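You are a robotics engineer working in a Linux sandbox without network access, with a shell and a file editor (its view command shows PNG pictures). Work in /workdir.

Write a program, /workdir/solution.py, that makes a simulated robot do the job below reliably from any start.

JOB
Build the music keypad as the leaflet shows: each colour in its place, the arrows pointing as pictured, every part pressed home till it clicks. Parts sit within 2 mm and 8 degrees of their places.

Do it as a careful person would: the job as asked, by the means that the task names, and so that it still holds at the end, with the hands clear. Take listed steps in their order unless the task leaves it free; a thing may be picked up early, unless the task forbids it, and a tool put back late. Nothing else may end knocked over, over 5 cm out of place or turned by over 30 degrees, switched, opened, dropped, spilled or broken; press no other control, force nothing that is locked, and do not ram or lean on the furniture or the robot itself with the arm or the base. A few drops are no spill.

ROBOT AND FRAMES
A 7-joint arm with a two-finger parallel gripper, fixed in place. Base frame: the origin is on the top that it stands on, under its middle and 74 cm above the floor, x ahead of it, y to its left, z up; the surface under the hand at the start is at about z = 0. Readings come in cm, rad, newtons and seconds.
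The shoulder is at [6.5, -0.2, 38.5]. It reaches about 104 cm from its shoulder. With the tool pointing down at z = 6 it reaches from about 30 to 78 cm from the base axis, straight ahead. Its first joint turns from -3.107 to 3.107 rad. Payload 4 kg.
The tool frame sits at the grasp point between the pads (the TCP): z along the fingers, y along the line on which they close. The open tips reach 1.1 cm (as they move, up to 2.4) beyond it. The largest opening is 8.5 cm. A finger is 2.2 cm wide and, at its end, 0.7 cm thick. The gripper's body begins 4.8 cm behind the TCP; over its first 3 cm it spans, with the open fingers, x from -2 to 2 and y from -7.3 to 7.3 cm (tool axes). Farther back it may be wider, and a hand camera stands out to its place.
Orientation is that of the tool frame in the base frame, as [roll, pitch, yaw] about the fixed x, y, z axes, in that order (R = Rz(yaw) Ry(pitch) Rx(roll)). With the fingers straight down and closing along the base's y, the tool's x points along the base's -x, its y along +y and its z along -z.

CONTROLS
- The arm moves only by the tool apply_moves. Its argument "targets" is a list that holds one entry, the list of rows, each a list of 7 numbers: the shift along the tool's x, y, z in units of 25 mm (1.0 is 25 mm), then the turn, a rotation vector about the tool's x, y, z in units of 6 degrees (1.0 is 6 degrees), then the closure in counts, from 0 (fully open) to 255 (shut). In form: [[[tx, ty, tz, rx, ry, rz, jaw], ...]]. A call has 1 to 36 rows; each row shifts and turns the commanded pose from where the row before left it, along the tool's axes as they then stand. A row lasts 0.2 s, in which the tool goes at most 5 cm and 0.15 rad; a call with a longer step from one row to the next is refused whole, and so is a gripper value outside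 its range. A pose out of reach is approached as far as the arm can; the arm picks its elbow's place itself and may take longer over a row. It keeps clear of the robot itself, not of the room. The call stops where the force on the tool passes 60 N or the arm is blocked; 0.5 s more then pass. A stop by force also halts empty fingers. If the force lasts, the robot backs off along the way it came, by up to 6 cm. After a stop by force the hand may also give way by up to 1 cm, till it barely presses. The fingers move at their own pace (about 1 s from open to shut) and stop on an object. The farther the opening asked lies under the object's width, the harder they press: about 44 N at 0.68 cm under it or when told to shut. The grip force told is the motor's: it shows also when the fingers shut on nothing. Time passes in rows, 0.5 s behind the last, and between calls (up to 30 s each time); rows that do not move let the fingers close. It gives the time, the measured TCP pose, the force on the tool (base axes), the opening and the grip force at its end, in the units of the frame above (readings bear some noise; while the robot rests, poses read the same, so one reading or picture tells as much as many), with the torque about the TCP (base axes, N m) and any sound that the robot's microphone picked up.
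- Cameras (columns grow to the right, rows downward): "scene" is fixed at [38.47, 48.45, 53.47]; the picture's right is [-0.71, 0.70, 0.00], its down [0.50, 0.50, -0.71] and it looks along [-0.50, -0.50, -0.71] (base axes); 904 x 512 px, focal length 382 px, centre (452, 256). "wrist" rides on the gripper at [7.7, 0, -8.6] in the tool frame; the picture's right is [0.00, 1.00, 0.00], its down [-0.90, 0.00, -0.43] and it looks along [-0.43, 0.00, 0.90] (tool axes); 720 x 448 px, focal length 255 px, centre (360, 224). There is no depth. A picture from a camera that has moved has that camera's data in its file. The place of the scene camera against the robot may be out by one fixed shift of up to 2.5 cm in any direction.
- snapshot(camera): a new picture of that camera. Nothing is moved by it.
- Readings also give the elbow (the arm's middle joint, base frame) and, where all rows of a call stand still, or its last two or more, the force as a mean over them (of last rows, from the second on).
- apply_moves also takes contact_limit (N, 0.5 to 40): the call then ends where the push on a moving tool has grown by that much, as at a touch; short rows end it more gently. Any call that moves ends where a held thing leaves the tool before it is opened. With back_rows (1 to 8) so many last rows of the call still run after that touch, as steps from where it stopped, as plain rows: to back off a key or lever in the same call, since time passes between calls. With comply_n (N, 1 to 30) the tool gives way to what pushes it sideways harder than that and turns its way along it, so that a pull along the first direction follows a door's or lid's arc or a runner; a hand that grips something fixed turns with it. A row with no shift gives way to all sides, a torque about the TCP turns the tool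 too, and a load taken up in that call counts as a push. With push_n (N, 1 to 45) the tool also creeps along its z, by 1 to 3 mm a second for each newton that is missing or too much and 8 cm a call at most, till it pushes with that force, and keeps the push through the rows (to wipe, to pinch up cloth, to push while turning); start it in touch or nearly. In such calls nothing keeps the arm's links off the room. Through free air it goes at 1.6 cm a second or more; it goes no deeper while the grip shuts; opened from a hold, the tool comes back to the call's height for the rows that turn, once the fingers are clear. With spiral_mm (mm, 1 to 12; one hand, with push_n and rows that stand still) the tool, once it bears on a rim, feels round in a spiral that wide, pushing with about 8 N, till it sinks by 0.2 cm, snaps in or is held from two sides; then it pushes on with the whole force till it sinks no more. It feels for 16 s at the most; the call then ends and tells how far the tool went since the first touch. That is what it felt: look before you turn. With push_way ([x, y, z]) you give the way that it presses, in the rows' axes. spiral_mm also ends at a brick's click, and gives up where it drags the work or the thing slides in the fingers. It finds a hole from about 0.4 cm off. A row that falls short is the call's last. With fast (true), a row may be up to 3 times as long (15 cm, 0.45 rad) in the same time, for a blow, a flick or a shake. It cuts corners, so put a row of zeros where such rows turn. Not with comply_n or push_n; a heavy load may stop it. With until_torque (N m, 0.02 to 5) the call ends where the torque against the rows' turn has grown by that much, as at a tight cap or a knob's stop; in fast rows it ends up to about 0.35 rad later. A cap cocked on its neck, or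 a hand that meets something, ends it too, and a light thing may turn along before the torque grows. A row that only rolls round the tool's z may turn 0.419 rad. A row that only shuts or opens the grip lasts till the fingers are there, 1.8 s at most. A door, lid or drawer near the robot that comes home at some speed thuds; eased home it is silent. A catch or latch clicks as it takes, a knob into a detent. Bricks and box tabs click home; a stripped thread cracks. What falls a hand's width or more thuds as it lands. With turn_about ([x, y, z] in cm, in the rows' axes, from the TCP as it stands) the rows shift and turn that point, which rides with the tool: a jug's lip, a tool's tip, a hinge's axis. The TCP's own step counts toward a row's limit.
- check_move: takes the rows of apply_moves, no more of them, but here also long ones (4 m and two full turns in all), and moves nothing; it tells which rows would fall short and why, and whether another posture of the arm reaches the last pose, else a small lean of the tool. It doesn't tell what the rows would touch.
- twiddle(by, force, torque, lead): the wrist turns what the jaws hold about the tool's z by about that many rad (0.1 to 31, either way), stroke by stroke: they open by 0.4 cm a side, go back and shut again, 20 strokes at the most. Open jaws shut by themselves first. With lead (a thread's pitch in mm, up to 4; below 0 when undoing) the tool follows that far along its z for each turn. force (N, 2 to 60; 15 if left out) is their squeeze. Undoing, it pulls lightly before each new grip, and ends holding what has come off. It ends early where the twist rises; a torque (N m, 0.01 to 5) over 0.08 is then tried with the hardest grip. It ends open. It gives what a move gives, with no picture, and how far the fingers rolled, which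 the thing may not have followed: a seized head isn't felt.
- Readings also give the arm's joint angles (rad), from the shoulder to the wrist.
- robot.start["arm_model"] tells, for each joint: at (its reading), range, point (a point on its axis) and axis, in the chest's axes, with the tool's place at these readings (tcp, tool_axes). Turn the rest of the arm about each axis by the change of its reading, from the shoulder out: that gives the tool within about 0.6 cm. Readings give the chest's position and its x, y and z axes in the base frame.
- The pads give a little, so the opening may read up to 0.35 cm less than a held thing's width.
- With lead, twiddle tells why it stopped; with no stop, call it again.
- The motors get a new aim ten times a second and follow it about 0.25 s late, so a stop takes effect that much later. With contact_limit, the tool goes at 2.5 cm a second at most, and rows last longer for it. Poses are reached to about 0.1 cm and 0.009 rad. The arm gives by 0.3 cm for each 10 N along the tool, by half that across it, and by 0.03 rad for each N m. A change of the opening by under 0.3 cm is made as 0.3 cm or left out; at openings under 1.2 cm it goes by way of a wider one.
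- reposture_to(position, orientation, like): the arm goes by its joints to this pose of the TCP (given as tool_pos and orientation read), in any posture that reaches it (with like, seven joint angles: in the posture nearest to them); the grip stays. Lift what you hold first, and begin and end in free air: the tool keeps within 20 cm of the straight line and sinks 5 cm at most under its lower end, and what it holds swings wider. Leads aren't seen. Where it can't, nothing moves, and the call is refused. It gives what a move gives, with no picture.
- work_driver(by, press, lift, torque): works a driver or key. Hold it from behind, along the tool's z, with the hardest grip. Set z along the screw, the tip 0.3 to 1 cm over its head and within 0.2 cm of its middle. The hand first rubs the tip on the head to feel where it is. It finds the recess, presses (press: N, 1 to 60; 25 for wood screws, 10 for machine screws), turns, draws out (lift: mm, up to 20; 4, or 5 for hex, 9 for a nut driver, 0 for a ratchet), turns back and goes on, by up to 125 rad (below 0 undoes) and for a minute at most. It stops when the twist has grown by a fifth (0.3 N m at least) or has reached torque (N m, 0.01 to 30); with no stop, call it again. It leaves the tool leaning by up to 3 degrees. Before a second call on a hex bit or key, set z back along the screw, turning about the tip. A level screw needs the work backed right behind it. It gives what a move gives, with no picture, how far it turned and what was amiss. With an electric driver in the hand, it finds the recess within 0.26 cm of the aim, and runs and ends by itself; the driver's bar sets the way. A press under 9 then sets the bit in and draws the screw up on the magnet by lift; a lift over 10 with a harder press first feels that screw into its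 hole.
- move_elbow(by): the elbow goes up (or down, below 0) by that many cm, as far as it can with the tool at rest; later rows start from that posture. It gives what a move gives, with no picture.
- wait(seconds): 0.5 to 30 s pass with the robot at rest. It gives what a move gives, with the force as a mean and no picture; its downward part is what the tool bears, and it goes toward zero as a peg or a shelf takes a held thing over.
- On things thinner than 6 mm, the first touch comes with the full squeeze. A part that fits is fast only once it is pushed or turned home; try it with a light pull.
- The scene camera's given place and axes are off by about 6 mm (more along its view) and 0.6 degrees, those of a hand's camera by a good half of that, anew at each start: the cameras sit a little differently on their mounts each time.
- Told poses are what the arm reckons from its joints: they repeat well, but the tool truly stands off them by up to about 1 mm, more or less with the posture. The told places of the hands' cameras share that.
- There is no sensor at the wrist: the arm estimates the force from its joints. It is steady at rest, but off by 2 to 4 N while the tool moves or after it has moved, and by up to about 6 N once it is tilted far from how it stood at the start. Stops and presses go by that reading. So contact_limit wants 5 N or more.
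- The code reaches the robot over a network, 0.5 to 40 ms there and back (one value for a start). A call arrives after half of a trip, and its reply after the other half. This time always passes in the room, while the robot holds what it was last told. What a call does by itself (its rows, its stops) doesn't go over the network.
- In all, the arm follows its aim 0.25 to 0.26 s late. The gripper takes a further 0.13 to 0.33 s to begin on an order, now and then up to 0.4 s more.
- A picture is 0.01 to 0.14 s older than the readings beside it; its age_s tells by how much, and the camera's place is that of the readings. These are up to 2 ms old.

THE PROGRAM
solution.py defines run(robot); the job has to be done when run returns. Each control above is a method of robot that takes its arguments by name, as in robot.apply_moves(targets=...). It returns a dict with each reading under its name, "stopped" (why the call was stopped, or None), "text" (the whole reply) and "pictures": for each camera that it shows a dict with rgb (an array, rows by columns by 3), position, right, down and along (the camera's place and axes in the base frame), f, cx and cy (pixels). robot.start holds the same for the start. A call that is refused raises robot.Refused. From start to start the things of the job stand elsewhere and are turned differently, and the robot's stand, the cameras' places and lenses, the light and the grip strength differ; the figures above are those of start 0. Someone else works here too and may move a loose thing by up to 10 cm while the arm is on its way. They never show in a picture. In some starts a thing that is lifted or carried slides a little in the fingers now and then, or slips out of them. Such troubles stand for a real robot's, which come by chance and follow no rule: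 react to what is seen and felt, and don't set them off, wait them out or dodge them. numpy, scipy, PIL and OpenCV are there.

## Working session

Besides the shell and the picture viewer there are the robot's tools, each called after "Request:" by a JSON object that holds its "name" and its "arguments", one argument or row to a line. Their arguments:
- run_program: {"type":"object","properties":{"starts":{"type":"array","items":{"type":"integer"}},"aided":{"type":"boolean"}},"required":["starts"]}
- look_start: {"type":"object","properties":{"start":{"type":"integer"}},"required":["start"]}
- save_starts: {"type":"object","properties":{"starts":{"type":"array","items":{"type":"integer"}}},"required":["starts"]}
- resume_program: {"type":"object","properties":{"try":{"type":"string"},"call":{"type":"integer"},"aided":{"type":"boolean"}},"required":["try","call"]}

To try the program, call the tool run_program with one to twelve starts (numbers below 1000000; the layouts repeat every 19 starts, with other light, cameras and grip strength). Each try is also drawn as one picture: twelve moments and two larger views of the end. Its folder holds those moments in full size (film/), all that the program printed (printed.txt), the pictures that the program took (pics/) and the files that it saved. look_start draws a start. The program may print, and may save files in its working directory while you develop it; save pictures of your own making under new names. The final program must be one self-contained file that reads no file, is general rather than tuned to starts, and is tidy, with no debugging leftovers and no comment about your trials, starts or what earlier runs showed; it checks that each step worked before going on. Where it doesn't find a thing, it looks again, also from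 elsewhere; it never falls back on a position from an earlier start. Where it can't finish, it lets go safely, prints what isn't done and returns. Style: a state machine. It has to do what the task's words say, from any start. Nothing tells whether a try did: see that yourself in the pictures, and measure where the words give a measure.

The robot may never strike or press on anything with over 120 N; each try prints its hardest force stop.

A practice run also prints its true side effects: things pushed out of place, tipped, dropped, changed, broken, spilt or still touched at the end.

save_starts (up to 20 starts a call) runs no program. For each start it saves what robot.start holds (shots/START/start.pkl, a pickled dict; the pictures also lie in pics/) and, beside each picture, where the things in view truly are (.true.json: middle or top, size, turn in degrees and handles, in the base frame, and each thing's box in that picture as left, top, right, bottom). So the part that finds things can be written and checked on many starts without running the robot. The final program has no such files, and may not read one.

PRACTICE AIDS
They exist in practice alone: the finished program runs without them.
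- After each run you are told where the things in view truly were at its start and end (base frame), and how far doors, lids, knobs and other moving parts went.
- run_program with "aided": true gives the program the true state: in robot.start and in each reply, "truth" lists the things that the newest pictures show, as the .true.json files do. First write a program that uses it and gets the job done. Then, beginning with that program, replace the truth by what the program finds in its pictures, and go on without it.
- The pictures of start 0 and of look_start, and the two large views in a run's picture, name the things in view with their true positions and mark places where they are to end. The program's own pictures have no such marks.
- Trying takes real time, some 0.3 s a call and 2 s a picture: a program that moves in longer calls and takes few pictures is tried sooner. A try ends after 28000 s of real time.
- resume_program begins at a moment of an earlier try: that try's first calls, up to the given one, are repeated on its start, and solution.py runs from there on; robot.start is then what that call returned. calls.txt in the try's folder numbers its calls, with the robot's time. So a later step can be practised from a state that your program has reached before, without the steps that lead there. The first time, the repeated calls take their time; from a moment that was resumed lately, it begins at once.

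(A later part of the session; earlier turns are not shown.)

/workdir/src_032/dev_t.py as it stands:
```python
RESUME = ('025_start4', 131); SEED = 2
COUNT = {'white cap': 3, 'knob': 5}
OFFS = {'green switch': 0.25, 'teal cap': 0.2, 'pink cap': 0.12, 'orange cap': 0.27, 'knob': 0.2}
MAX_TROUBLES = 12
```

```bash
cd /workdir && sed -n 1160,1670p solution.py
```

```text
    return max(rated, key=lambda entry: entry[0])


# ---------------------------------------------------------------------------------- planning

MAX_LEAN = np.radians(56)
JAW_PLAYS = (1.3, 0.7)      # how much wider than a part the jaws open to take it


def hovering(pose):
    """The pose lifted straight up to the height at which the hand may travel."""
    return shift(z=max(0, TRAVEL_HEIGHT + 0.01 - pose[2, 3])) @ pose


def cheapest_first(choices):
    """Tuples that begin with a cost, in its order and without the impossible ones."""
    return sorted((choice for choice in choices if np.isfinite(choice[0])),
                  key=lambda choice: choice[0])


@dataclass
class Plan:
    """Where the hand takes a part, and where it lets go of it."""
    grip: np.ndarray            # the tool's pose in the part's frame
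    turned: np.ndarray          # which way round the part is taken
    opening: float
    release: np.ndarray = None  # the tool's pose where the part is set down; None if it is fitted
    rough: bool = False         # the grip is not square on the part's faces

    def pick(self, pose):
        return pose @ self.turned @ self.grip


def fitting_grips(kind):
    """Grips across the case that leave the part's foot free, a little off the seated neighbour."""
    for slant, side in itertools.product(np.radians((0, 8, -8, 16, -16, 24, -24)), (0, np.pi)):
        corner = np.sign(slant) * PAD_HALF
        low = shift(0.45, 0, kind.grip)
        if slant:
            low = shift(corner * np.exp(-abs(slant) / 0.3), 0, kind.grip - 0.08)
        tips = low @ turn(y=slant) @ shift(-corner) @ turn(z=side) @ DOWN
        yield tips @ shift(z=-tip_reach(kind.width))


@functools.cache
def turning_grip(part, slant, before, after):
    """The share of the part that a slanted grip covers, and that grip.

    The fingers clear the table at both tilts of the part.
    """
    half, low, high = part.kind.band
    face = list(itertools.product(np.linspace(-half, half, 9), [0], np.linspace(low, high, 5)))
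    tilts = [shift(z=-part.lowest(turn(y=angle))) @ turn(y=angle) for angle in (before, after)]
    best = 0, None
    for aside, depth in itertools.product(np.linspace(-1, 1, 11), np.arange(-0.3, 0.8, 0.05)):
        tips = shift(*part.middle()) @ turn(y=slant) @ DOWN @ shift(aside, 0, depth)
        ends = apply(tips, [(-PAD_HALF, 0, 0), (PAD_HALF, 0, 0)])
        gaps = [apply(lying, ends)[:, 2].min() for lying in tilts]
        if gaps[0] > 0.2 and gaps[1] > 0.15 - part.kind.drop:
            x, _, z = apply(inverse(tips), face).T
            covered = np.mean(ramp(-abs(x), -PAD_HALF, 0.3) * ramp(-z, 0, 0.3)) - 0.02 * abs(aside)
            if covered > best[0]:
                best = covered, tips @ shift(z=-tip_reach(part.kind.width))
    return best


class Planner:
    """Chooses poses that the arm can reach and at which the hand is clear of things."""

    def __init__(self, room, things, failed):
        self.room, self.things, self.failed = room, things, failed

    def effort(self, *poses):
        if any(lean(pose) > MAX_LEAN for pose in poses):
            return np.inf
        for pose, failed in itertools.product(poses, self.failed):
            if norm(place(pose) - place(failed)) < 1.5 and apart(pose, failed)[1] < 0.2:
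                return np.inf
        return max(strain(pose) for pose in poses) + 3 * lean(poses[0])

    def is_clear(self, low, high, width, blocks=()):
        poses = [low, *line(low, high, 1.0)]
        return clearance([*self.room, *blocks], poses, hand_balls(width)) > 0

    def viewpoint(self, point, ahead, distances, width, roll, roll_weight, unlike=()):
        """A pose whose camera sees the point, lying that far ahead of the fingers' line."""
        choices = []
        leans, spread = [(slant, 0) for slant in (0, 0.3, 0.55, -0.25, -0.5)], 0.33
        if len(unlike) > 1:
            leans, spread = leans + [(0, 0.4)], 0.7
        spins = np.arange(-10, 11) / 4
        for distance, (slant, dip), spin in itertools.product(distances, leans, spins):
            pose = (shift(*point) @ turn(z=bearing(point)) @ turn(y=slant) @ turn(z=spin)
                    @ turn(y=dip) @ DOWN @ shift(-ahead, 0, -distance))
            eye = place(pose @ TOLD_MOUNT)
            cost = self.effort(pose) + 0.15 * distance + roll_weight * abs(spin - roll)
            for view in unlike:
                cost += 8 * max(0, 1 - norm(unit(eye - point) - unit(view.eye - point)) / spread)
            if pose[2, 3] > TRAVEL_HEIGHT - 1:
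                choices.append((cost, pose, eye))
        for _, pose, eye in cheapest_first(choices):
            clear = self.is_clear(pose, pose, width, self.things)
            if clear and not hidden(point, eye, self.room[1:]):
                return pose
        raise NoView('no place to look from')

    def opening(self, pick, width):
        """How wide the jaws may open to take only a thing of that width; 0 if there is no room."""
        bulky = [block for block in self.things if block.half[0] > 0.4]
        between = np.vstack([pad_balls(0), pad_balls(width / 2)])
        if clearance([TABLE, *bulky], pick, between) > 0:
            for play in JAW_PLAYS:
                if self.is_clear(pick, backed_off(pick), width + play, self.things):
                    return width + play
        return 0

    def fitting(self, part, pose, case):
        """The cost of the easiest plan that takes the part straight to its seat, and that plan."""
        choices = []
        for grip in fitting_grips(part.kind):
            seated = part.seat(case) @ grip
            cost = self.effort(seated, hovering(seated)) + 6 * lean(seated) - 0.2 * grip[0, 0]
            if np.isfinite(cost) and self.is_clear(seated, hovering(seated), part.kind.width + 1):
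                for k in range(part.turns):
                    turned = turn(z=2 * np.pi * k / part.turns)
                    pick = pose @ turned @ grip
                    if abs(pick[2, 1]) < 0.15:
                        choices.append((cost + self.effort(pick, backed_off(pick)), grip, turned))
        for cost, grip, turned in cheapest_first(choices):
            if opening := self.opening(pose @ turned @ grip, part.kind.width):
                return cost, Plan(grip, turned, opening)
        return np.inf, None

    def placings(self, part, grip, lying, spot):
        """Costs and tool poses for setting the part down on the spot as it is to lie."""
        for yaw in np.arange(24) * np.pi / 12:
            pose = shift(*spot[:2], -part.lowest(lying)) @ turn(z=bearing(spot) + yaw) @ lying
            release = pose @ grip
            sideways = abs(np.sin(yaw)) * lean(release)
            yield self.effort(release, hovering(release)) + sideways, release

    def can_release(self, release):
        return self.is_clear(shift(z=0.6) @ release, hovering(release), 3.2, self.things)

    def turnings(self, part, pose):
        """Ways to take the part and tip it toward upright: cost, plan, tilt before and after."""
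        slants = np.radians((0, 15, -15, 30, -30, 38, -38, 45, -45, 52, -52))
        faces = part.kind.faces if 0.5 < tilt(pose) < 2.6 else 4
        for k in range(faces):
            turned = turn(z=2 * np.pi * k / faces)
            if abs((pose @ turned)[2, 1]) > 0.15:
                continue
            before = round(float(np.arctan2(-(pose @ turned)[2, 0], pose[2, 2])), 2)
            goals = {(sign * after, 4 * after) for after in np.radians(part.kind.landings)
                     for sign in (1, -1) if after < max(0.1, abs(before) - 0.3)}
            goals |= {(before, 4 * abs(before) + 3)} if abs(before) > 0.1 else set()
            for (after, still_to_do), slant in itertools.product(goals, slants):
                if abs(wrap(slant - before + after)) > MAX_LEAN:
                    continue
                covered, grip = turning_grip(part, slant - before, before, after)
                if covered > 0.3:
                    pick = pose @ turned @ grip
                    cost = self.effort(pick, backed_off(pick)) + still_to_do - 3 * covered
                    if np.isfinite(cost) and (opening := self.opening(pick, part.kind.width)):
                        yield cost, Plan(grip, turned, opening), before, after

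    def leads_on(self, part, pose, case):
        """Whether a part that is let go in that pose can then be fitted or tipped further."""
        angle = np.arctan2(-pose[2, 0], pose[2, 2])
        rest = min(np.radians(part.kind.rests), key=lambda rest: abs(rest - abs(angle)))
        pose = pose @ turn(y=np.sign(angle) * rest - angle)
        pose = shift(z=-part.lowest(pose)) @ pose
        return bool(self.fitting(part, pose, case)[1]) or any(
            abs(after) < abs(before) - 0.3 for _, _, before, after in self.turnings(part, pose))

    def moving(self, part, pose, case, spot):
        """The best plan that sets the part down on the spot, better placed for being fitted."""
        choices = [(cost + more, replace(plan, release=release))
                   for cost, plan, _, after in self.turnings(part, pose)
                   for more, release in self.placings(part, plan.grip, turn(y=after), spot)]
        plans = (plan for _, plan in cheapest_first(choices) if self.can_release(plan.release))
        plans = list(itertools.islice(plans, 120))
        for plan in plans:
            placed = plan.release @ inverse(plan.grip)
            if tilt(placed) <= 0.1:
                placed = placed @ inverse(plan.turned)
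            if self.leads_on(part, placed, case):
                return plan
        return plans[0] if plans else None

    def putting(self, part, grip, pose, spot):
        """A tool pose that sets the part down on the spot, tilted as it is in the given pose."""
        lying = shift(*-place(pose)) @ pose
        for _, release in cheapest_first(self.placings(part, grip, lying, spot)):
            if self.can_release(release):
                return release
        raise Trouble(f'no way to set the {part.name} down')

    def clearing(self, part, pose, spot):
        """A plan that takes a hemmed-in or crooked part by any two sides, to set it down free."""
        centre = apply(pose, part.middle())
        corners = apply(pose, part.shape.corners) - centre
        choices = []
        for yaw, slant in itertools.product(np.arange(24) * np.pi / 12, (0, 0.3, -0.3, 0.6, -0.6)):
            axes = turn(z=yaw) @ turn(y=slant) @ DOWN
            across = corners @ axes[:3, 1]
            width = np.ptp(across)
            middle = shift(*centre) @ axes @ shift(0, across.min() + width / 2, -tip_reach(width))
            cost = self.effort(middle, backed_off(middle)) + 2 * width
            for aside, depth in itertools.product(np.arange(-3, 4) * 0.35, np.arange(-1, 5) * 0.16):
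                pick = middle @ shift(aside, 0, depth)
                choices.append((cost + 3 * aside ** 2 - 6 * min(depth, 0.5), pick, max(width, 1.6)))
        for _, pick, width in cheapest_first(choices):
            if opening := self.opening(pick, width):
                grip = inverse(pose) @ pick
                release = self.putting(part, grip, pose, spot)
                return Plan(grip, np.eye(4), opening, release, rough=True)
        self.failed.clear()
        raise Trouble(f'no way to take the {part.name}')


# ----------------------------------------------------- what is known, and how it is found out

WORK_MIDDLE = (5, -29, 0)   # the middle of the table's working area, in the leaflet's frame
TOUCH = 6.5                 # newtons that count as a touch


class Bench:
    """The arm at the table: what is known of the things, and the acts that the states share."""

    def __init__(self, robot):
        self.robot, self.arm = robot, Arm(robot)
        self.parts = leaflet_parts()
        self.room = [TABLE, *STAND]
        self.mount, self.calibrated = np.eye(4), False
        self.wood = self.leaflet = self.case = None
        self.overviews, self.spots, self.places = [], [], []
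        self.search_heights = itertools.cycle((17, 19, 21, 23))     # each search sees other views
        self.part = None                # the part that is being worked on
        self.held = None                # its pose in the tool frame
        self.hold_width = 0.0
        self.failed = []                # tool poses that did not work for it

    # ---- moving

    def planner(self):
        things = [Block(shift(*spot.point), (0.55, 0.55, 0.3), 0.6) for spot in self.neighbours()]
        if self.case is not None:
            things.append(Block(self.case, (*CASE_HALF, CASE_TOP), 0.03))
            things.append(Block(self.case @ shift(SHAFT), (0.3, 0.3, SHAFT_TOP), 0.0))
            for shape, seat in self.seated():
                for solid in shape.solids[-2:]:
                    (half, _, low), high = solid.low.max(0), solid.high[0, 2]
                    things.append(Block(seat @ shift(z=low), (half, half, high - low), 0.05))
        return Planner(self.room, things, self.failed)

    def go(self, goal):
        """Travels to the goal; where the arm falls short, once more from its plain posture."""
        for again in (False, True):
            if again or (self.arm.twisted() and self.held is None):
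                self.arm.untwist(bearing(apply(self.leaflet, WORK_MIDDLE)), self.room)
            try:
                self.arm.travel(goal, self.room)
                return
            except Trouble:
                if self.held is not None:
                    self.check_hold()
                if again or self.arm.reply['stopped']:
                    self.failed.append(goal)
                    raise

    def check_hold(self):
        if not self.arm.holding():
            raise Trouble(f'the {self.part.name} slipped out')

    def lift(self):
        if self.arm.pose[2, 3] < TRAVEL_HEIGHT - 0.3:
            self.arm.straight(hovering(self.arm.aim))

    def let_go(self):
        """Takes the load off the tool, opens the jaws a little and lifts them."""
        arm = self.arm
        arm.unload()
        width = max(arm.width, self.part.kind.width)
        arm.move_jaws(width + 0.9)
        self.held = None
        if arm.width < width + 0.4:
            arm.move_jaws(width + 1.3)
        self.lift()

    def touch_down(self, goal, beyond):
        """Sinks slowly to the goal and a little beyond, till something is met."""
        self.arm.straight(shift(z=-beyond) @ goal, 0.2, pressing=True, contact_limit=TOUCH)

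    # ---- looking

    def picture(self):
        reply = self.robot.snapshot(camera='wrist')
        self.arm.listen(reply)
        view = View(reply['pictures']['wrist'], self.arm.width)
        view.set_mount(self.mount)
        view.mask_hand(3 if self.calibrated else 12)
        if self.wood is not None:
            view.sort_colours(self.wood)
        return view

    def look(self):
        view = self.picture()
        if self.calibrated:
            view.mask_keypad(self.case, self.seated())
        self.note_spots(view)
        return view

    def look_at(self, point, ahead, distances, roll=None, unlike=()):
        wish = (to_polar(self.arm.aim)[3], 0.3) if roll is None else (roll, 3.0)
        width = self.arm.width if self.held is not None else 3.2
        if self.held is None:
            self.arm.set_jaws(width)
        self.go(self.planner().viewpoint(point, ahead, distances, width, *wish, unlike))
        return self.look()

    def look_around(self, near=None):
        """Views of the surroundings of a point, low ones first, and then of the whole table."""
        origin = place(self.arm.pose) if near is None else near
        points = [apply(self.leaflet, (x, y, 0)) for y in (-22, -42) for x in (5, -20, 30)]
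        points.sort(key=lambda point: norm(point - origin))
        high = (next(self.search_heights), 30)
        looks = [] if near is None else [(near * (1, 1, 0), (7.6, 12)), (near * (1, 1, 0), high)]
        for point, distances in looks + [(point, high) for point in points]:
            for roll in (1.7, -1.7) if to_polar(self.arm.aim)[3] > 0 else (-1.7, 1.7):
                with contextlib.suppress(NoView):
                    yield self.look_at(point, distances[0] / 6, distances, roll)

    def in_sight(self, view, point):
        return on_table(self.leaflet, point) and not hidden(point, view.eye, self.room[1:-1])

    # ---- the loose parts

    def note_spots(self, view):
        """Replaces what is known of the loose parts wherever the view shows the table."""
        def shown(point):
            around = view.project(point + ring(SQUARE, 1.5, 0))
            return (view.sample(view.free, around).min() > 0.9 and self.in_sight(view, point)
                    and norm(point - view.eye) < 60)

        wanted = sorted({part.colour for part in self.parts if not part.home})
        fresh = [spot for colour in wanted for spot in find_spots(view, colour)
                 if self.in_sight(view, spot.point)]
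        if self.held is not None:
            in_hand = view.project(place(view.tool @ self.held))
            fresh = [spot for spot in fresh if norm(view.project(spot.point) - in_hand) > 30]
        for spot in fresh:
            spot.range = norm(spot.point - view.eye)
        for old in self.spots:
            again = [spot for spot in fresh
                     if spot.colour == old.colour and norm(spot.point - old.point) < 2.5]
            if again and old.range < 0.6 * again[0].range:
                again[0].point, again[0].range = old.point, old.range
            if not again and old.colour in wanted and not shown(old.point):
                fresh.append(old)
        self.spots = fresh

    def neighbours(self):
        """The spots that are loose things other than the part that is being worked on."""
        spots = [spot for spot in self.spots if spot.score >= 0.5 and not self.on_case(spot.point)]
        if self.part is None or self.part.pose is None:
            return spots
        middle, alike = apply(self.part.pose, self.part.middle()), (self.part.colour, 'grey')
        return [spot for spot in spots
                if norm(spot.point - middle) > (1.9 if spot.colour in alike else 1.3)]

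    def measure(self, point):
        """Looks at a spot from several sides: how surely it is the part, its pose, and the views.

        Two views do for a part that stands untouched; any other is also seen from low down.
        """
        part, looked, views, pixels = self.part, [], [], []
        sure, pose = 0, None
        for ahead in (6.5, 0.5, 0.5, 0.5, 0.5):
            try:
                view = self.look_at(point, ahead, (6.5, 10, 15), unlike=looked)
            except NoView:
                continue
            looked.append(view)
            height = 0.9 + CASE_TOP * self.on_case(point)
            near = [(view.ground(view.project(spot.point), height), spot.score)
                    for spot in find_spots(view, part.colour)]
            near = [(other, score) for other, score in near if norm((other - point)[:2]) < 3]
            if not near:
                if views or (len(looked) == 1 and part.pose is not None):
                    continue
                break
            point = max(near, key=lambda spot: spot[1] - 0.15 * norm(spot[0] - point))[0]
            views.append(view)
            pixels.append(view.project(point))
            if len(views) > 1:
                sure, pose = self.identify(views, triangulate(views, pixels))
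                untouched = part.pose is None and sure > 0.6 and tilt(pose) < 0.1
                if untouched or sure < 0.2 or len(views) == 4:
                    break
        return sure, pose, views

    def identify(self, views, point):
        """How surely the thing at the point is the part and not another of its colour; its pose."""
        if not -2 < point[2] < 7:
            return 0, None
        sure, pose = estimate(self.part, views, point, self.keypad())
        for other in self.parts:
            rival = other.colour == self.part.colour and other is not self.part and not other.home
            if rival and estimate(other, views, point, self.keypad())[0] > sure:
                return 0, None
        return sure, pose

    def free_spot(self):
        """A bare place on the table, in easy reach and near the case."""
        choices, neighbours = [], self.neighbours()
        for point, rough in self.places:
            gap = min([norm(spot.point - point) for spot in neighbours], default=99)
            if gap >= 5 and not self.on_case(point, 5):
                cost = (20 * max(0.25, rough) + 0.5 * max(0, 8 - gap)
                        + 0.3 * abs(norm(point[:2] - BASE_AXIS) - 47)
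                        + 0.08 * norm(point - place(self.case)))
                choices.append((cost, point))
        if not choices:
            raise Trouble('no free place on the table')
        return cheapest_first(choices)[0][1]

    # ---- the case and what is seated in it

    def on_case(self, point, margin=0.0):
        if self.case is None:
            return False
        return (abs(apply(inverse(self.case), point)[:2]) < np.add(CASE_HALF, margin)).all()

    def seated(self, case=None):
        """The shapes and poses of the parts that are home."""
        case = self.case if case is None else case
        return [(part.shape, part.seat(case)) for part in self.parts if part.home]

    def keypad(self):
        return [(CASE, self.case), *self.seated()]

    def case_in(self, view):
        """The case's pose in a view, wherever it lies, or None."""
        guess = guess_case(view, self.in_sight)
        if guess is None:
            return None
        rated, pixel = [(0, None)], view.project(apply(guess, CASE_TOP * UP))
        for height, yaw in itertools.product((-0.8, 0, 0.8), heading(guess) + np.array([0, np.pi])):
            with contextlib.suppress(Trouble):
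                pose = flat_pose(*view.ground(pixel, CASE_TOP + height)[:2], yaw)
                pose, _ = fit_case(pose, view, self.seated(pose), (8, 5, 3), 0.15, height)
                pose, seen = fit_case(pose, view, self.seated(pose), (2, 1.5), 0.3, pose[2, 3])
                if self.calibrated:
                    pose, seen = fit_case(pose, view, self.seated(pose), (2, 1.5))
                outline, sockets = (support(CASE, pose, view, self.seated(pose), group)
                                    for group in (BODY, FAINT))
                parts = sum(colour_at_seat(part, pose, view) for part in self.parts if part.home)
                if seen and sockets + parts > 0.3:
                    rated.append((outline + sockets + parts, pose))
        return max(rated, key=lambda entry: entry[0])[1]

    def relocate_case(self):
        """Finds the case from afar and measures it from near by."""
        known, near = (self.overviews[::-1], None) if self.case is None else ([], place(self.case))
        for view in itertools.chain(known, self.look_around(near)):
            guess = guess_case(view, self.in_sight)
            if guess is None:
                continue
            distances = (10, 14, 19) if self.held is None else (6, 10, 14)
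            pose = self.case_in(self.look_at(apply(guess, CASE_TOP * UP), 4, distances))
            if pose is not None:
                self.case = pose
                return
            self.case = guess
        raise Trouble('the case is not in sight')

    def track_case(self, view, nearer):
        """Measures the case anew.  Tells whether it is still about where it was."""
        try:
            pose, seen = fit_case(self.case, view, self.seated() + nearer)
        except Trouble:
            return False
        if seen:
            self.case = pose
        return seen

    def in_seat(self, part, pose):
        error = inverse(part.seat(self.case)) @ pose
        twist = wrap(heading(error) * part.turns) / part.turns
        return (norm(place(error)[:2]) < 0.2 and abs(error[2, 3]) < 0.35
                and max(tilt(error), abs(twist)) < np.radians(8))

    def seen_in_seat(self, part, view):
        """Whether the view shows the part in its seat: its edges, its colour and its icon."""
        others = [(shape, seat) for shape, seat in self.seated() if shape is not part.shape]
        slack = (0.2, 0.2, 0.08, 0, 0, 0.05)
        pose = fit(part.shape, part.seat(self.case), [view], slack, (3, 2, 1.5), others)
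        shares = [support(part.shape, pose, view, others), colour_at_seat(part, self.case, view)]
        if part.shape.marks:
            shares.append(icon_match(part.shape, pose, [view]))
        return min(shares) > 0.4 and self.in_seat(part, pose)

    def has_slid(self, view):
        """Whether the opening or the view shows that the part has shifted in the fingers."""
        expected = view.tool @ self.held
        pose = fit(self.part.shape, expected, [view], (0.3, 0.1, 0, 0, 0, 0), (3, 2, 1.5, 1.2),
                   axes=view.tool[:3, :3])
        return (apart(pose, expected)[0] > 0.14 or abs(self.arm.width - self.hold_width) > 0.08
                or support(self.part.shape, pose, view) < 0.43)
```

```bash
cd /workdir && sed -n 1670,2016p solution.py
```

```text
# ------------------------------------------------------------------------- the state machine

SURVEY_HEIGHT, SURVEY_RADIUS = 35.0, 36.0   # above the leaflet and short of the wall
# Looks at the case for calibration: roll, how far ahead of the fingers it lies, distance.
CALIBRATION_LOOKS = ((2, 6, 7), (2, 1, 12), (0.7, 7, 8), (-0.7, 2, 7), (-2, 7, 13), (-2, 2, 7))
FULL_PRESS = 50.0                           # newtons
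SURE = 0.45                                 # from this match on, a pose is believed
MAX_TROUBLES = 24                           # for each part
DEGENERATE = (ValueError, ArithmeticError, cv2.error)   # from a view that allows no fit


class Job(Bench):
    """Each state is a method that returns the next state; any trouble leads to recover.

    survey -> find_case -> calibrate -> next_part
    next_part -> seek -> choose -> grasp -> carry -> insert -> verify [-> press] -> next_part
                                   grasp -> set_down -> seek    (to right a part or to turn it)
    next_part -> inspect                                        (when all parts are home)
    """

    def __init__(self, robot):
        super().__init__(robot)
        self.plan = None
        self.views = []                 # the close views of the part
        self.vague = False              # the part's pose is known only roughly
        self.loose = False              # the part did not go home under the fingers
        self.troubles = self.moves = self.misses = self.slides = self.inspections = 0

    def run(self):
        state = self.survey
        while state:
            try:
                state = state()
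            except (Trouble, self.robot.Refused, *DEGENERATE) as trouble:
                print(f'{state.__name__}: {trouble}')
                self.troubles += 1
                state = None if state == self.give_up else self.recover
            if state and self.troubles > MAX_TROUBLES + 2 * self.arm.holding():
                state = self.give_up
        missing = [part.name for part in self.parts if not part.home]
        print('Not fitted: ' + ', '.join(missing) if missing else 'The keypad is built.')

    def survey(self):
        """Looks over the table from high up, for the leaflet and the loose things."""
        def overview(toward, roll):
            arm.travel(from_polar([toward, SURVEY_RADIUS, SURVEY_HEIGHT, roll, 0, 0]), self.room)
            self.overviews.append(self.picture())

        arm, self.overviews, self.wood = self.arm, [], None
        toward, radius = to_polar(arm.pose)[:2]
        side = 1 if arm.reply['joint angles'][6] > 0 else -1
        inward = (SURVEY_RADIUS - radius) * np.array([np.cos(toward), np.sin(toward)])
        arm.set_jaws(0)
        arm.straight(shift(z=SURVEY_HEIGHT - arm.pose[2, 3]) @ arm.aim, 4)
        arm.straight(shift(*inward) @ arm.aim, 4)
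        arm.unfold([toward, SURVEY_RADIUS, SURVEY_HEIGHT, 1.9 * side, 0, 0])
        for roll in (1.9 * side, 0, -1.9 * side):
            overview(toward, roll)
        self.wood = table_colour(self.overviews)
        for view in self.overviews:
            view.sort_colours(self.wood)
        votes, leaflet = find_leaflet(self.overviews)
        for enough, elsewhere in ((28, 0.0), (24, 1.0), (22, -1.0)):
            if votes > enough:
                break
            toward = np.clip(bearing(place(leaflet)), -1.6, 1.6) if votes > 6 else elsewhere
            overview(toward, -1.6 * side)
            overview(toward, 1.6 * side)
            side = -side
            votes, leaflet = find_leaflet(self.overviews)
        if votes < 15:
            self.troubles += 5
            raise Trouble('the leaflet is not in sight')
        self.leaflet, self.room = leaflet, [TABLE, *STAND, *leaflet_blocks(leaflet)]
        for way in (-side, side):
            with contextlib.suppress(Trouble):
                overview(bearing(apply(leaflet, WORK_MIDDLE)) + 0.3 * way, 1.6 * way)
        for view in self.overviews:
            self.note_spots(view)
        self.places = table_places(leaflet, self.overviews)
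        return self.find_case

    def find_case(self):
        self.troubles += 1
        self.relocate_case()
        self.overviews.clear()
        if not self.calibrated:
            return self.calibrate
        return self.next_part if self.held is None else self.carry

    def calibrate(self):
        """Finds the camera's true place on the hand, by looking at the case from all round."""
        side = 1 if to_polar(self.arm.aim)[3] > 0 else -1
        views, poses = [], []
        for roll, ahead, distance in CALIBRATION_LOOKS:
            middle = apply(self.case, CASE_TOP * UP)
            view = self.look_at(middle, ahead, (distance, distance + 4, distance + 9), side * roll)
            pose = self.case_in(view)
            if pose is not None:
                self.case = pose
                views.append(view)
                poses.append(pose)
        if len(views) < 4:
            raise Trouble('the case was lost from sight')
        mount, case, errors = solve_mount(views, poses)
        if max(errors) > 0.15:
            raise Trouble('the views of the case do not agree')
        self.mount, self.case, self.calibrated = mount, case, True
        return self.next_part

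    def next_part(self):
        part = next((part for part in self.parts if not part.home), None)
        if part is not self.part:
            self.part, self.failed, self.loose = part, [], False
            self.troubles = self.moves = self.slides = 0
            self.arm.clicked = False
        return self.seek if part else self.inspect

    def seek(self):
        """Goes through the spots of the part's colour, and looks around if none of them is it."""
        def promise(spot):
            if near is None:
                return spot.score - 0.3 * self.on_case(spot.point)
            return spot.score - 0.04 * norm(spot.point - near)

        def untried(least):
            return [spot for spot in self.spots if spot.colour == part.colour and spot.score > least
                    and all(norm(spot.point - point) > 1.5 for point in tried)]

        part = self.part
        near = None if part.pose is None else place(part.pose)
        search, tried, best = None, [], (0, None, [])
        for looks in itertools.count():
            least = 0.6 if looks < 2 and near is None else 0.08 if looks else 0.3
            while best[0] < SURE and untried(least):
                tried.append(max(untried(least), key=promise).point)
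                best = max(best, self.measure(tried[-1]), key=lambda found: found[0])
            search = search or self.look_around(tried[0] if tried else near)
            if best[0] >= SURE or next(search, None) is None:
                break
        if best[0] < 0.25:
            self.troubles += 4
            raise Trouble(f'the {part.name} is not in sight')
        self.vague, part.pose, self.views = best[0] < SURE, best[1], best[2]
        return self.choose

    def choose(self):
        """Plans to fit the part at once or, where that cannot be done, to set it down better."""
        part = self.part
        raised = part.lowest(part.pose) > 0.35
        if self.on_case(place(part.pose), 3) and not any(
                self.track_case(view, [(part.shape, part.pose)]) for view in self.views):
            self.relocate_case()
        if self.in_seat(part, part.pose) and not (self.loose or self.vague):
            part.home = part.clicked
            return self.next_part if part.home else self.press
        if raised and part.clicked:
            self.relocate_case()
            raise Trouble(f'the {part.name} has clicked but is not seen in its seat')
        planner, spot = self.planner(), self.free_spot()
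        self.plan = None
        if not self.vague:
            cost, self.plan = planner.fitting(part, part.pose, self.case)
            if raised or self.plan is None or (cost > 4.5 and not self.moves):
                self.plan = planner.moving(part, part.pose, self.case, spot) or self.plan
        self.plan = self.plan or planner.clearing(part, part.pose, spot)
        return self.grasp

    def grasp(self):
        """Takes the part after a last look at it, and checks the opening before and after."""
        arm, part, plan = self.arm, self.part, self.plan
        arm.set_jaws(plan.opening)
        self.go(backed_off(plan.pick(part.pose)))
        view = self.look()
        if not plan.rough:
            pose = settle(part, part.pose, [*self.views, view], self.keypad())
            if support(part.shape, pose, view, self.keypad()) < 0.4:
                if self.troubles % 2:   # every other time, from another side
                    self.failed.append(plan.pick(part.pose))
                raise Trouble(f'the {part.name} is no longer where it was')
            part.pose = pose
        pick = plan.pick(part.pose)
        self.failed.append(pick)        # till it has worked
        arm.straight(pick @ shift(z=-2.2))
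        if not arm.straight(pick, 0.5, contact_limit=TOUCH + 1) and apart(arm.pose, pick)[0] > 0.2:
            raise Trouble('the fingers met something')
        arm.move_jaws(0)
        give = 0.06 if part.kind is SWITCH else 0.25
        least = part.kind.width - give if plan.release is None else 0.7
        if not least < arm.width < plan.opening - 0.3:
            self.let_go()
            raise Trouble(f'the {part.name} was not gripped well')
        self.failed.pop()
        self.held, self.hold_width = inverse(arm.pose) @ part.pose @ plan.turned, arm.width
        if not plan.rough:              # the pads square and centre the part
            self.held[:3, :3], self.held[1, 3] = inverse(plan.grip)[:3, :3], 0
        self.spots = self.neighbours()
        self.misses, self.loose, part.clicked, arm.clicked = 0, False, False, False
        free = shift(z=1) @ arm.aim
        arm.follow([free, *line(free, backed_off(free), 2.0)])
        self.check_hold()
        return self.carry if plan.release is None else self.set_down

    def carry(self):
        self.go(hovering(self.part.seat(self.case) @ inverse(self.held)))
        return self.insert

    def insert(self):
        """Measures the case once more, and pushes the held part into its seat."""
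        def height():
            return arm.pose[2, 3] - goal[2, 3]

        arm, part = self.arm, self.part
        self.check_hold()
        view = self.look()
        if not self.track_case(view, [(part.shape, view.tool @ self.held)]):
            return self.find_case
        if self.has_slid(view):
            self.slides += 1
            if self.slides % 3:         # every third time the touch decides
                raise Trouble(f'the {part.name} slid in the fingers')
        goal = part.seat(self.case) @ inverse(self.held)
        arm.straight(shift(z=part.kind.entry + 0.4) @ goal, 1.0)
        self.check_hold()
        self.touch_down(goal, 0.6)
        self.check_hold()
        if not arm.clicked and height() > part.kind.entered:
            arm.feel_round()
        if height() < 0.7:
            arm.bear_down(14 if part.kind is SWITCH else 24)
        if arm.clicked or -0.4 < height() < part.kind.entered:
            part.pose = part.seat(self.case)
            self.let_go()
            return self.verify
        self.misses += 1
        arm.unload()
        self.lift()
        if self.misses > 1:
            raise Trouble(f'the {part.name} does not go in')
        return self.insert

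    def verify(self):
        """Checks in a picture that the part is in its seat, the right way round."""
        part = self.part
        part.clicked |= self.arm.clicked
        self.arm.move_jaws(3.0)
        view = self.look()
        if not self.track_case(view, [(part.shape, part.seat(self.case))]):
            return self.find_case
        if not self.seen_in_seat(part, view):
            raise Trouble(f'the {part.name} is not seen in its seat')
        part.home = part.clicked
        return self.next_part if part.home else self.press

    def press(self):
        """Presses a part that is in its seat home with the shut fingers, till it clicks."""
        def cost(pose):
            turning = apart(pose, arm.aim)[1]
            return planner.effort(pose, hovering(pose)) + 6 * lean(pose) + 0.3 * turning

        arm, part, planner = self.arm, self.part, self.planner()
        top = part.seat(self.case) @ shift(z=2 * part.middle()[2] - part.kind.grip)
        goal = min((top @ grip for grip in fitting_grips(part.kind)), key=cost)
        arm.set_jaws(0)
        self.go(hovering(goal))
        arm.move_jaws(0)
        arm.straight(shift(z=0.7) @ goal, 1.0)
        self.touch_down(goal, 0.8)
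        arm.bear_down(FULL_PRESS)
        height = arm.pose[2, 3] - goal[2, 3]
        arm.unload()
        self.lift()
        if not arm.clicked:
            self.misses += 1
            self.loose = height > 0.2 or self.misses > 1
            raise Trouble(f'the {part.name} did not click')
        return self.verify

    def set_down(self):
        """Sets the held part down on the table, to take it anew."""
        arm, part, release = self.arm, self.part, self.plan.release
        self.go(hovering(release))
        arm.straight(shift(z=1.2) @ release)
        self.check_hold()
        self.touch_down(release, 0.8)
        part.pose = arm.pose @ self.held
        self.let_go()
        self.spots.append(Spot(part.colour, apply(part.pose, part.middle()), 1.0))
        self.moves += 1
        if self.moves > 8:
            raise Trouble(f'the {part.name} is still not ready to be fitted')
        return self.seek

    def recover(self):
        """Draws back after a step that did not work, and finds where to go on."""
        arm, part = self.arm, self.part
        arm.reset_aim()
        if not self.places:
            return self.survey
        if self.held is None and arm.pose[2, 3] < TRAVEL_HEIGHT - 0.3:
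            arm.straight(backed_off(arm.aim))
        self.lift()
        if self.held is not None:
            if arm.holding():
                return self.put_aside
            part.pose, self.held = arm.pose @ self.held, None
            part.clicked = arm.clicked
            self.spots = [spot for spot in self.spots if spot.colour != part.colour]
        return self.next_part if self.calibrated else self.find_case

    def put_aside(self):
        """Plans to set the held part down as it is."""
        self.plan.release = self.planner().putting(
            self.part, inverse(self.held), self.arm.pose @ self.held, self.free_spot())
        return self.set_down

    def inspect(self):
        """Looks over the finished keypad; a part that two views miss is sought again."""
        doubted = [part for part in self.parts if part.kind is not SWITCH]
        for roll in (0.8, -0.8):
            view = self.look_at(apply(self.case, CASE_TOP * UP), 4, (9, 13, 18), roll)
            if not self.track_case(view, []):
                self.relocate_case()
                raise Trouble('the keypad was not where it had been')
            doubted = [part for part in doubted if not self.seen_in_seat(part, view)]
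            if not doubted:
                return None
        self.inspections += 1
        for part in doubted:
            part.home = False
        return self.next_part if self.inspections < 3 else None

    def give_up(self):
        """Lowers what is still held till it touches, lets go and lifts the hand clear."""
        arm = self.arm
        arm.reset_aim()
        if self.held is not None and arm.holding():
            self.touch_down(shift(z=-self.part.lowest(arm.aim @ self.held)) @ arm.aim, 0.5)
            self.let_go()
        self.lift()
        return None


def run(robot):
    Job(robot).run()
```

```bash
cd /workdir && ls runs/034_start203 runs/033_start158 ; cat src/dev_drop.py src/dev_t.py; sed -n 1,106p src/dev_run.py
```

```text
runs/033_start158:
calls.txt
film
film.png
log.pkl
log.txt
pics
printed.txt
solution.py

runs/034_start203:
calls.txt
film
film.png
pics
printed.txt
solution.py
RNG = np.random.default_rng(SEED); DROPS = {}
def drop(self):
    p = self.part; DROPS[p.name] = DROPS.get(p.name, 0) + 1
    if DROPS[p.name] <= COUNT.get(p.colour if p.colour != 'grey' else p.name, 0):
        off = self.case[:3, :3] @ np.r_[RNG.uniform(-1, 1, 2) * RNG.choice([0.3, 1.0, 2.0]), 0]
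        c = place(self.arm.aim @ self.held)
        self.arm.straight(shift(*c + off) @ turn(*RNG.uniform(-1, 1, 3) * RNG.choice([0.1, 0.3])) @ shift(*-c) @ self.arm.aim)
        self.arm.move_jaws(3.0); self.arm.move_jaws(0); self.robot.snapshot(camera='wrist')
        t = self.robot.truth.get(p.name); log('DROP', p.name, t and apply(inverse(self.case), t['centre']), t and t['tilt'])
HOOK['insert'] = drop
_hs = Dev.has_slid
def hs(self, view):
    r = _hs(self, view); d = OFFS.pop(self.part.name, 0)
    if d:
        a = RNG.uniform(0, 6.28); self.held = shift(d * np.cos(a), d * np.sin(a)) @ self.held; log('OFFSET', d, a)
    return r
Dev.has_slid = hs
SEED = None
COUNT = {'red': 1, 'green': 1, 'teal': 1, 'orange': 1, 'knob': 1}
OFFS = {'yellow switch': 0.2, 'pink cap': 0.2}


import pickle, time, traceback
class Spy:
    def __init__(s, robot):
        s.r = robot; s.truth = {}; s.Refused = robot.Refused; s.start = robot.start; s.n = 0; s.pics = []; s.maxf = 0; s.upd(robot.start)
    def upd(s, r):
        for t in (r.get('truth') or []): s.truth[t['name'].replace('key ', '').replace('volume ', '')] = t
    def __getattr__(s, k):
        def call(**kw):
            s.n += 1
            if s.n > 1300: raise RuntimeError('too many calls')
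            r = getattr(s.r, k)(**kw); s.upd(r)
            if 'spiral_mm' in kw: log('     SPIRAL', r['t'], r['tool_pos'], r['contact_force'], r['stopped'], '|', ' '.join(l for l in r['text'].splitlines() if ':' not in l[:18] or 'heard' in l))
            if k == 'snapshot':
                s.last = dict(r['pictures'][kw['camera']]); s.last['rgb'] = cv2.imencode('.jpg', s.last['rgb'], [cv2.IMWRITE_JPEG_QUALITY, 99, cv2.IMWRITE_JPEG_SAMPLING_FACTOR, cv2.IMWRITE_JPEG_SAMPLING_FACTOR_444])[1]
                if 'heard' in r['text']: log('     snapshot heard', r['text'][-80:])
                return r
            if 'contact_force' in r: s.maxf = max(s.maxf, norm(np.array(r['contact_force'])))
            if k != 'move_elbow' and (r.get('stopped') or 'heard' in r['text'] or 'reach' in r['text'] or (k == 'apply_moves' and norm(np.array(r['contact_force'])) > 6)):
                st = r.get('stopped') or ''
                log('     #%d' % s.n, r.get('tool_pos'), r.get('contact_force'), r.get('grip_width'), 'touch' if 'changed by as much' in st else st[:90], *[l for l in r['text'].splitlines() if 'heard' in l or 'reach' in l])
            return r
        return call
LOG = open('log.txt', 'w')
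np.set_printoptions(suppress=True, linewidth=200, precision=2)
def log(*a):
    print(*[round(float(x), 2) if isinstance(x, (float, np.floating)) else x for x in a], file=LOG, flush=True)
SUM = []
import sys
LAST = {'support': []}
_support = support
def support(*a, **k):
    r = _support(*a, **k); LAST['support'] = LAST['support'][-3:] + [r]; return r
def peek(f, *a):
    got = []
    def tr(frame, ev, arg):
        got.append(frame); sys.setprofile(None)
    sys.setprofile(tr); r = f(*a)
    return r, got[0].f_locals
class Dev(Job):
    def picture(self):
        v = Job.picture(self); sp = self.robot
        sp.pics.append(dict(pic=sp.last, n=sp.n, state=self.state, part=self.part and self.part.name, held=self.held, case=self.case, pose=self.part and self.part.pose, mount=self.mount, wood=self.wood, width=v.width, truth=dict(sp.truth), home=[p.name for p in self.parts if p.home], leaflet=self.leaflet))
        return v
    def has_slid(self, view):
        r, L = peek(Job.has_slid, self, view); t = self.robot.truth.get(self.part.name)
        log('  inhand', r, place(inverse(view.tool) @ L['pose']) - place(self.held), LAST['support'][-1], 'w', self.hold_width, self.arm.width, 'true', self.terr(view.tool @ self.held, view.tool), t and t['tilt'])
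        return r
    def measure(self, point):
        r = Job.measure(self, point); log('  measure', point, r[0], len(r[2]), r[1] is not None and np.degrees(tilt(r[1]))); return r
    def track_case(self, view, nearer):
        r = Job.track_case(self, view, nearer); self.cs = np.array(LAST['support'][-2:])
        if not r: log('  lost case', self.cs)
        return r
    def seen_in_seat(self, part, view):
        r, L = peek(Job.seen_in_seat, self, part, view); log('  share', part.name, r, np.array(L['shares']), place(inverse(part.seat(self.case)) @ L['pose']), 'case', self.cs, place(self.case)); return r
    def terr(self, pose, tool):
        t = self.robot.truth.get(self.part.name)
        if not t: return ''
        return tool[:3, :3].T @ (apply(pose, self.part.middle()) - t['centre'])
    def restore(self):
        L = pickle.load(open(f'/workdir/runs/{RESUME[0]}/log.pkl', 'rb')); now = [e for e in L if e['n'] > RESUME[1]][0]
        self.mount, self.wood, self.leaflet, self.case, self.calibrated = now['mount'], now['wood'], now['leaflet'], now['case'], True
        self.room = [TABLE, *STAND, *leaflet_blocks(self.leaflet)]
        for p in self.parts: p.home = p.clicked = p.name in now['home']
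        for e in L:
            if e['n'] <= RESUME[1] and e['held'] is None:
                p = dict(e['pic']); p['rgb'] = cv2.imdecode(p['rgb'], 1); v = View(p, e['width']); v.set_mount(self.mount); v.mask_hand(6); v.sort_colours(self.wood)
                if e['state'] == 'survey': self.overviews.append(v)
                self.note_spots(v)
        self.arm.set_jaws(self.arm.width); self.robot.n = RESUME[1]
        return self.next_part
def sp_t(self):
    t = self.robot.truth.get(self.part.name); return t and (t['centre'], t['tilt'])
def wrapstate(name):
    f = getattr(Job, name)
    def g(self):
        if name == 'survey' and RESUME: return self.restore()
        self.state = name; log(name, '#%d' % self.robot.n, self.part and self.part.name, 't', self.arm.reply['t'])
        try:
            r = HOOK[name](self) if name in HOOK else None
            if r: return r
            r, L = peek(f, self)
        except (Trouble, self.robot.Refused) as e: log('  TROUBLE', e, np.array(LAST['support'][-1:]), self.part and sp_t(self)); SUM.append(f'{name}:{e}'); raise
        except DEGENERATE: log(traceback.format_exc()); print('DEGENERATE'); raise
        if name == 'survey': log('  votes', L['votes'], len(self.overviews), place(self.leaflet), np.degrees(heading(self.leaflet)), self.wood)
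        if name == 'calibrate': log('  mount', place(self.mount), np.round(L['errors'], 2), place(self.case))
        if name == 'seek': log('  sure', L['best'][0], place(self.part.pose), 'tilt', np.degrees(tilt(self.part.pose)), self.terr(self.part.pose, np.eye(4)), sp_t(self))
        if name == 'choose' and r == self.grasp: log('  pick', to_polar(self.plan.pick(self.part.pose)), 'to', to_polar(self.plan.release if self.plan.release is not None else self.part.seat(self.case) @ self.plan.grip), 'FIT' if self.plan.release is None else 'ROUGH' if self.plan.rough else 'MOVE', self.plan.opening)
        if name == 'grasp': log('  w', self.hold_width, 'held', place(self.held), 'sure', LAST['support'][-1])
        if name == 'insert' and r != self.find_case:
            log('   case', self.cs, 'goal', place(L['goal']), '->', r.__name__)
            if r != self.verify: SUM.append(f'{self.part.name}>{r.__name__}')
        if name == 'press': log('  height', L['height'])
        if name == 'set_down': SUM.append(f'{self.part.name} set down')
        return r
    g.__name__ = name; setattr(Dev, name, g)
HOOK = {}; RESUME = None
for n in 'survey find_case calibrate seek choose grasp carry insert press verify set_down recover put_aside inspect give_up'.split(): wrapstate(n)
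def run(robot):
    sp = Spy(robot); job = Dev(sp); t = time.process_time()
    try: job.run()
    except Exception: traceback.print_exc(); log(traceback.format_exc())
    import collections; print(dict(collections.Counter(s for s in SUM if ':' not in s)), 'calls', sp.n, 'pics', len(sp.pics), 't', job.arm.reply['t'], 'cpu', round(time.process_time() - t), 'maxf', round(sp.maxf), 'MB', __import__('resource').getrusage(0).ru_maxrss // 1024)
    pickle.dump(sp.pics[:330], open('log.pkl', 'wb'))
```

View /workdir/runs/034_start203/film.png

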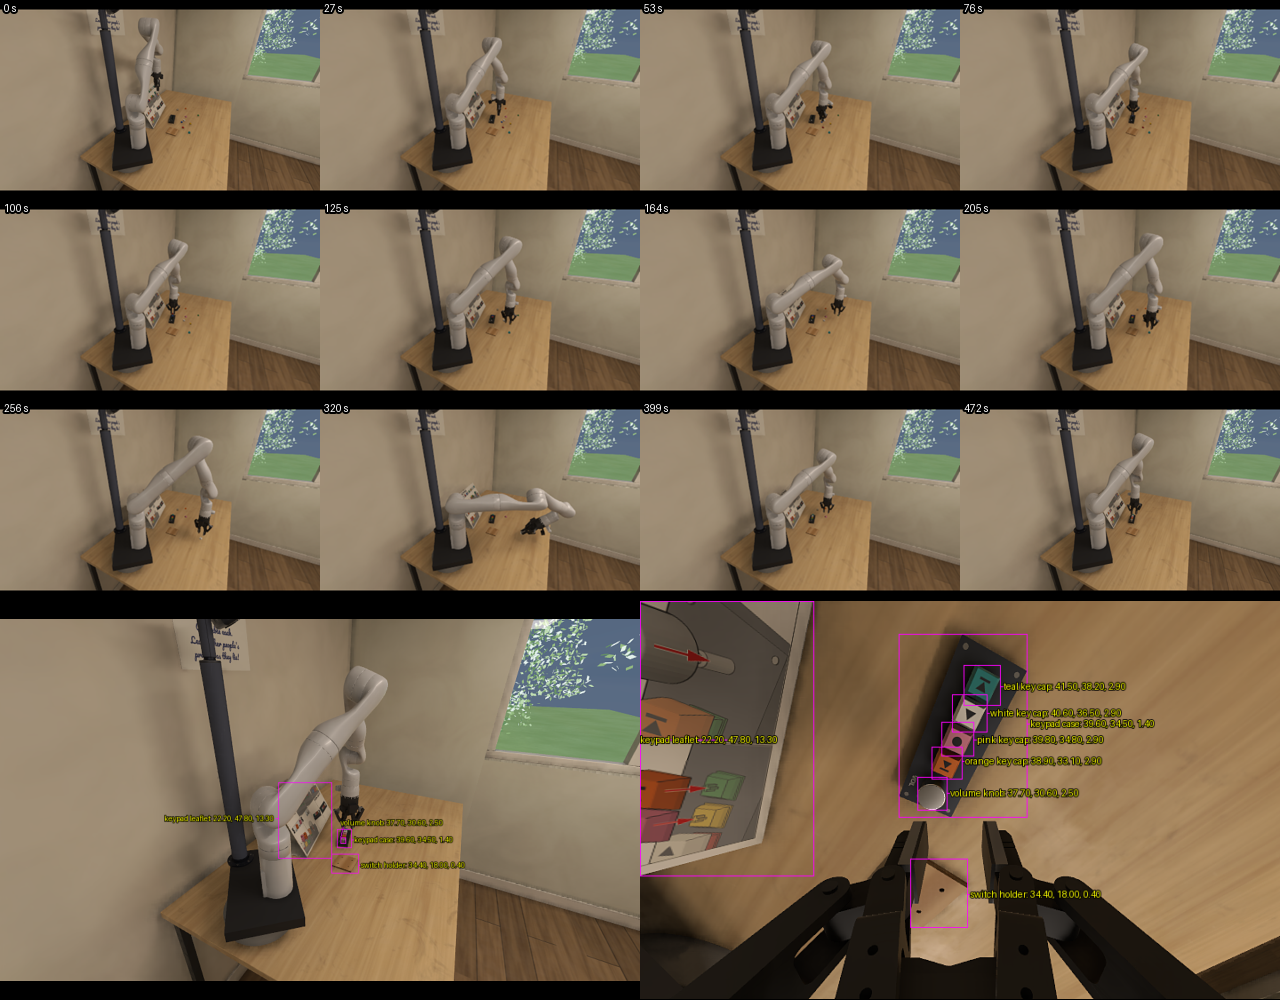

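```bash
cd /workdir && for s in 200 201 202 203 204 205 206 207 208 209; do echo "== $s"; cat runs/034_start$s/printed.txt; done; ls shots | head -40; ls start0/pics
```

```text
== 200
grasp: the teal cap was not gripped well
The keypad is built.
== 201
The keypad is built.
== 202
The keypad is built.
== 203
carry: the white cap slipped out
carry: the white cap slipped out
The keypad is built.
== 204
insert: the white cap slid in the fingers
The keypad is built.
== 205
The keypad is built.
== 206
The keypad is built.
== 207
The keypad is built.
== 208
The keypad is built.
== 209
insert: the blue switch slid in the fingers
grasp: the pink cap is no longer where it was
The keypad is built.
0
1
10
100
101
102
103
104
105
106
107
108
109
11
110
111
112
113
114
115
116
117
118
119
12
13
14
15
16
17
18
19
2
20
21
22
23
24
25
26
000_scene.json
000_scene.png
000_wrist.json
000_wrist.png
```

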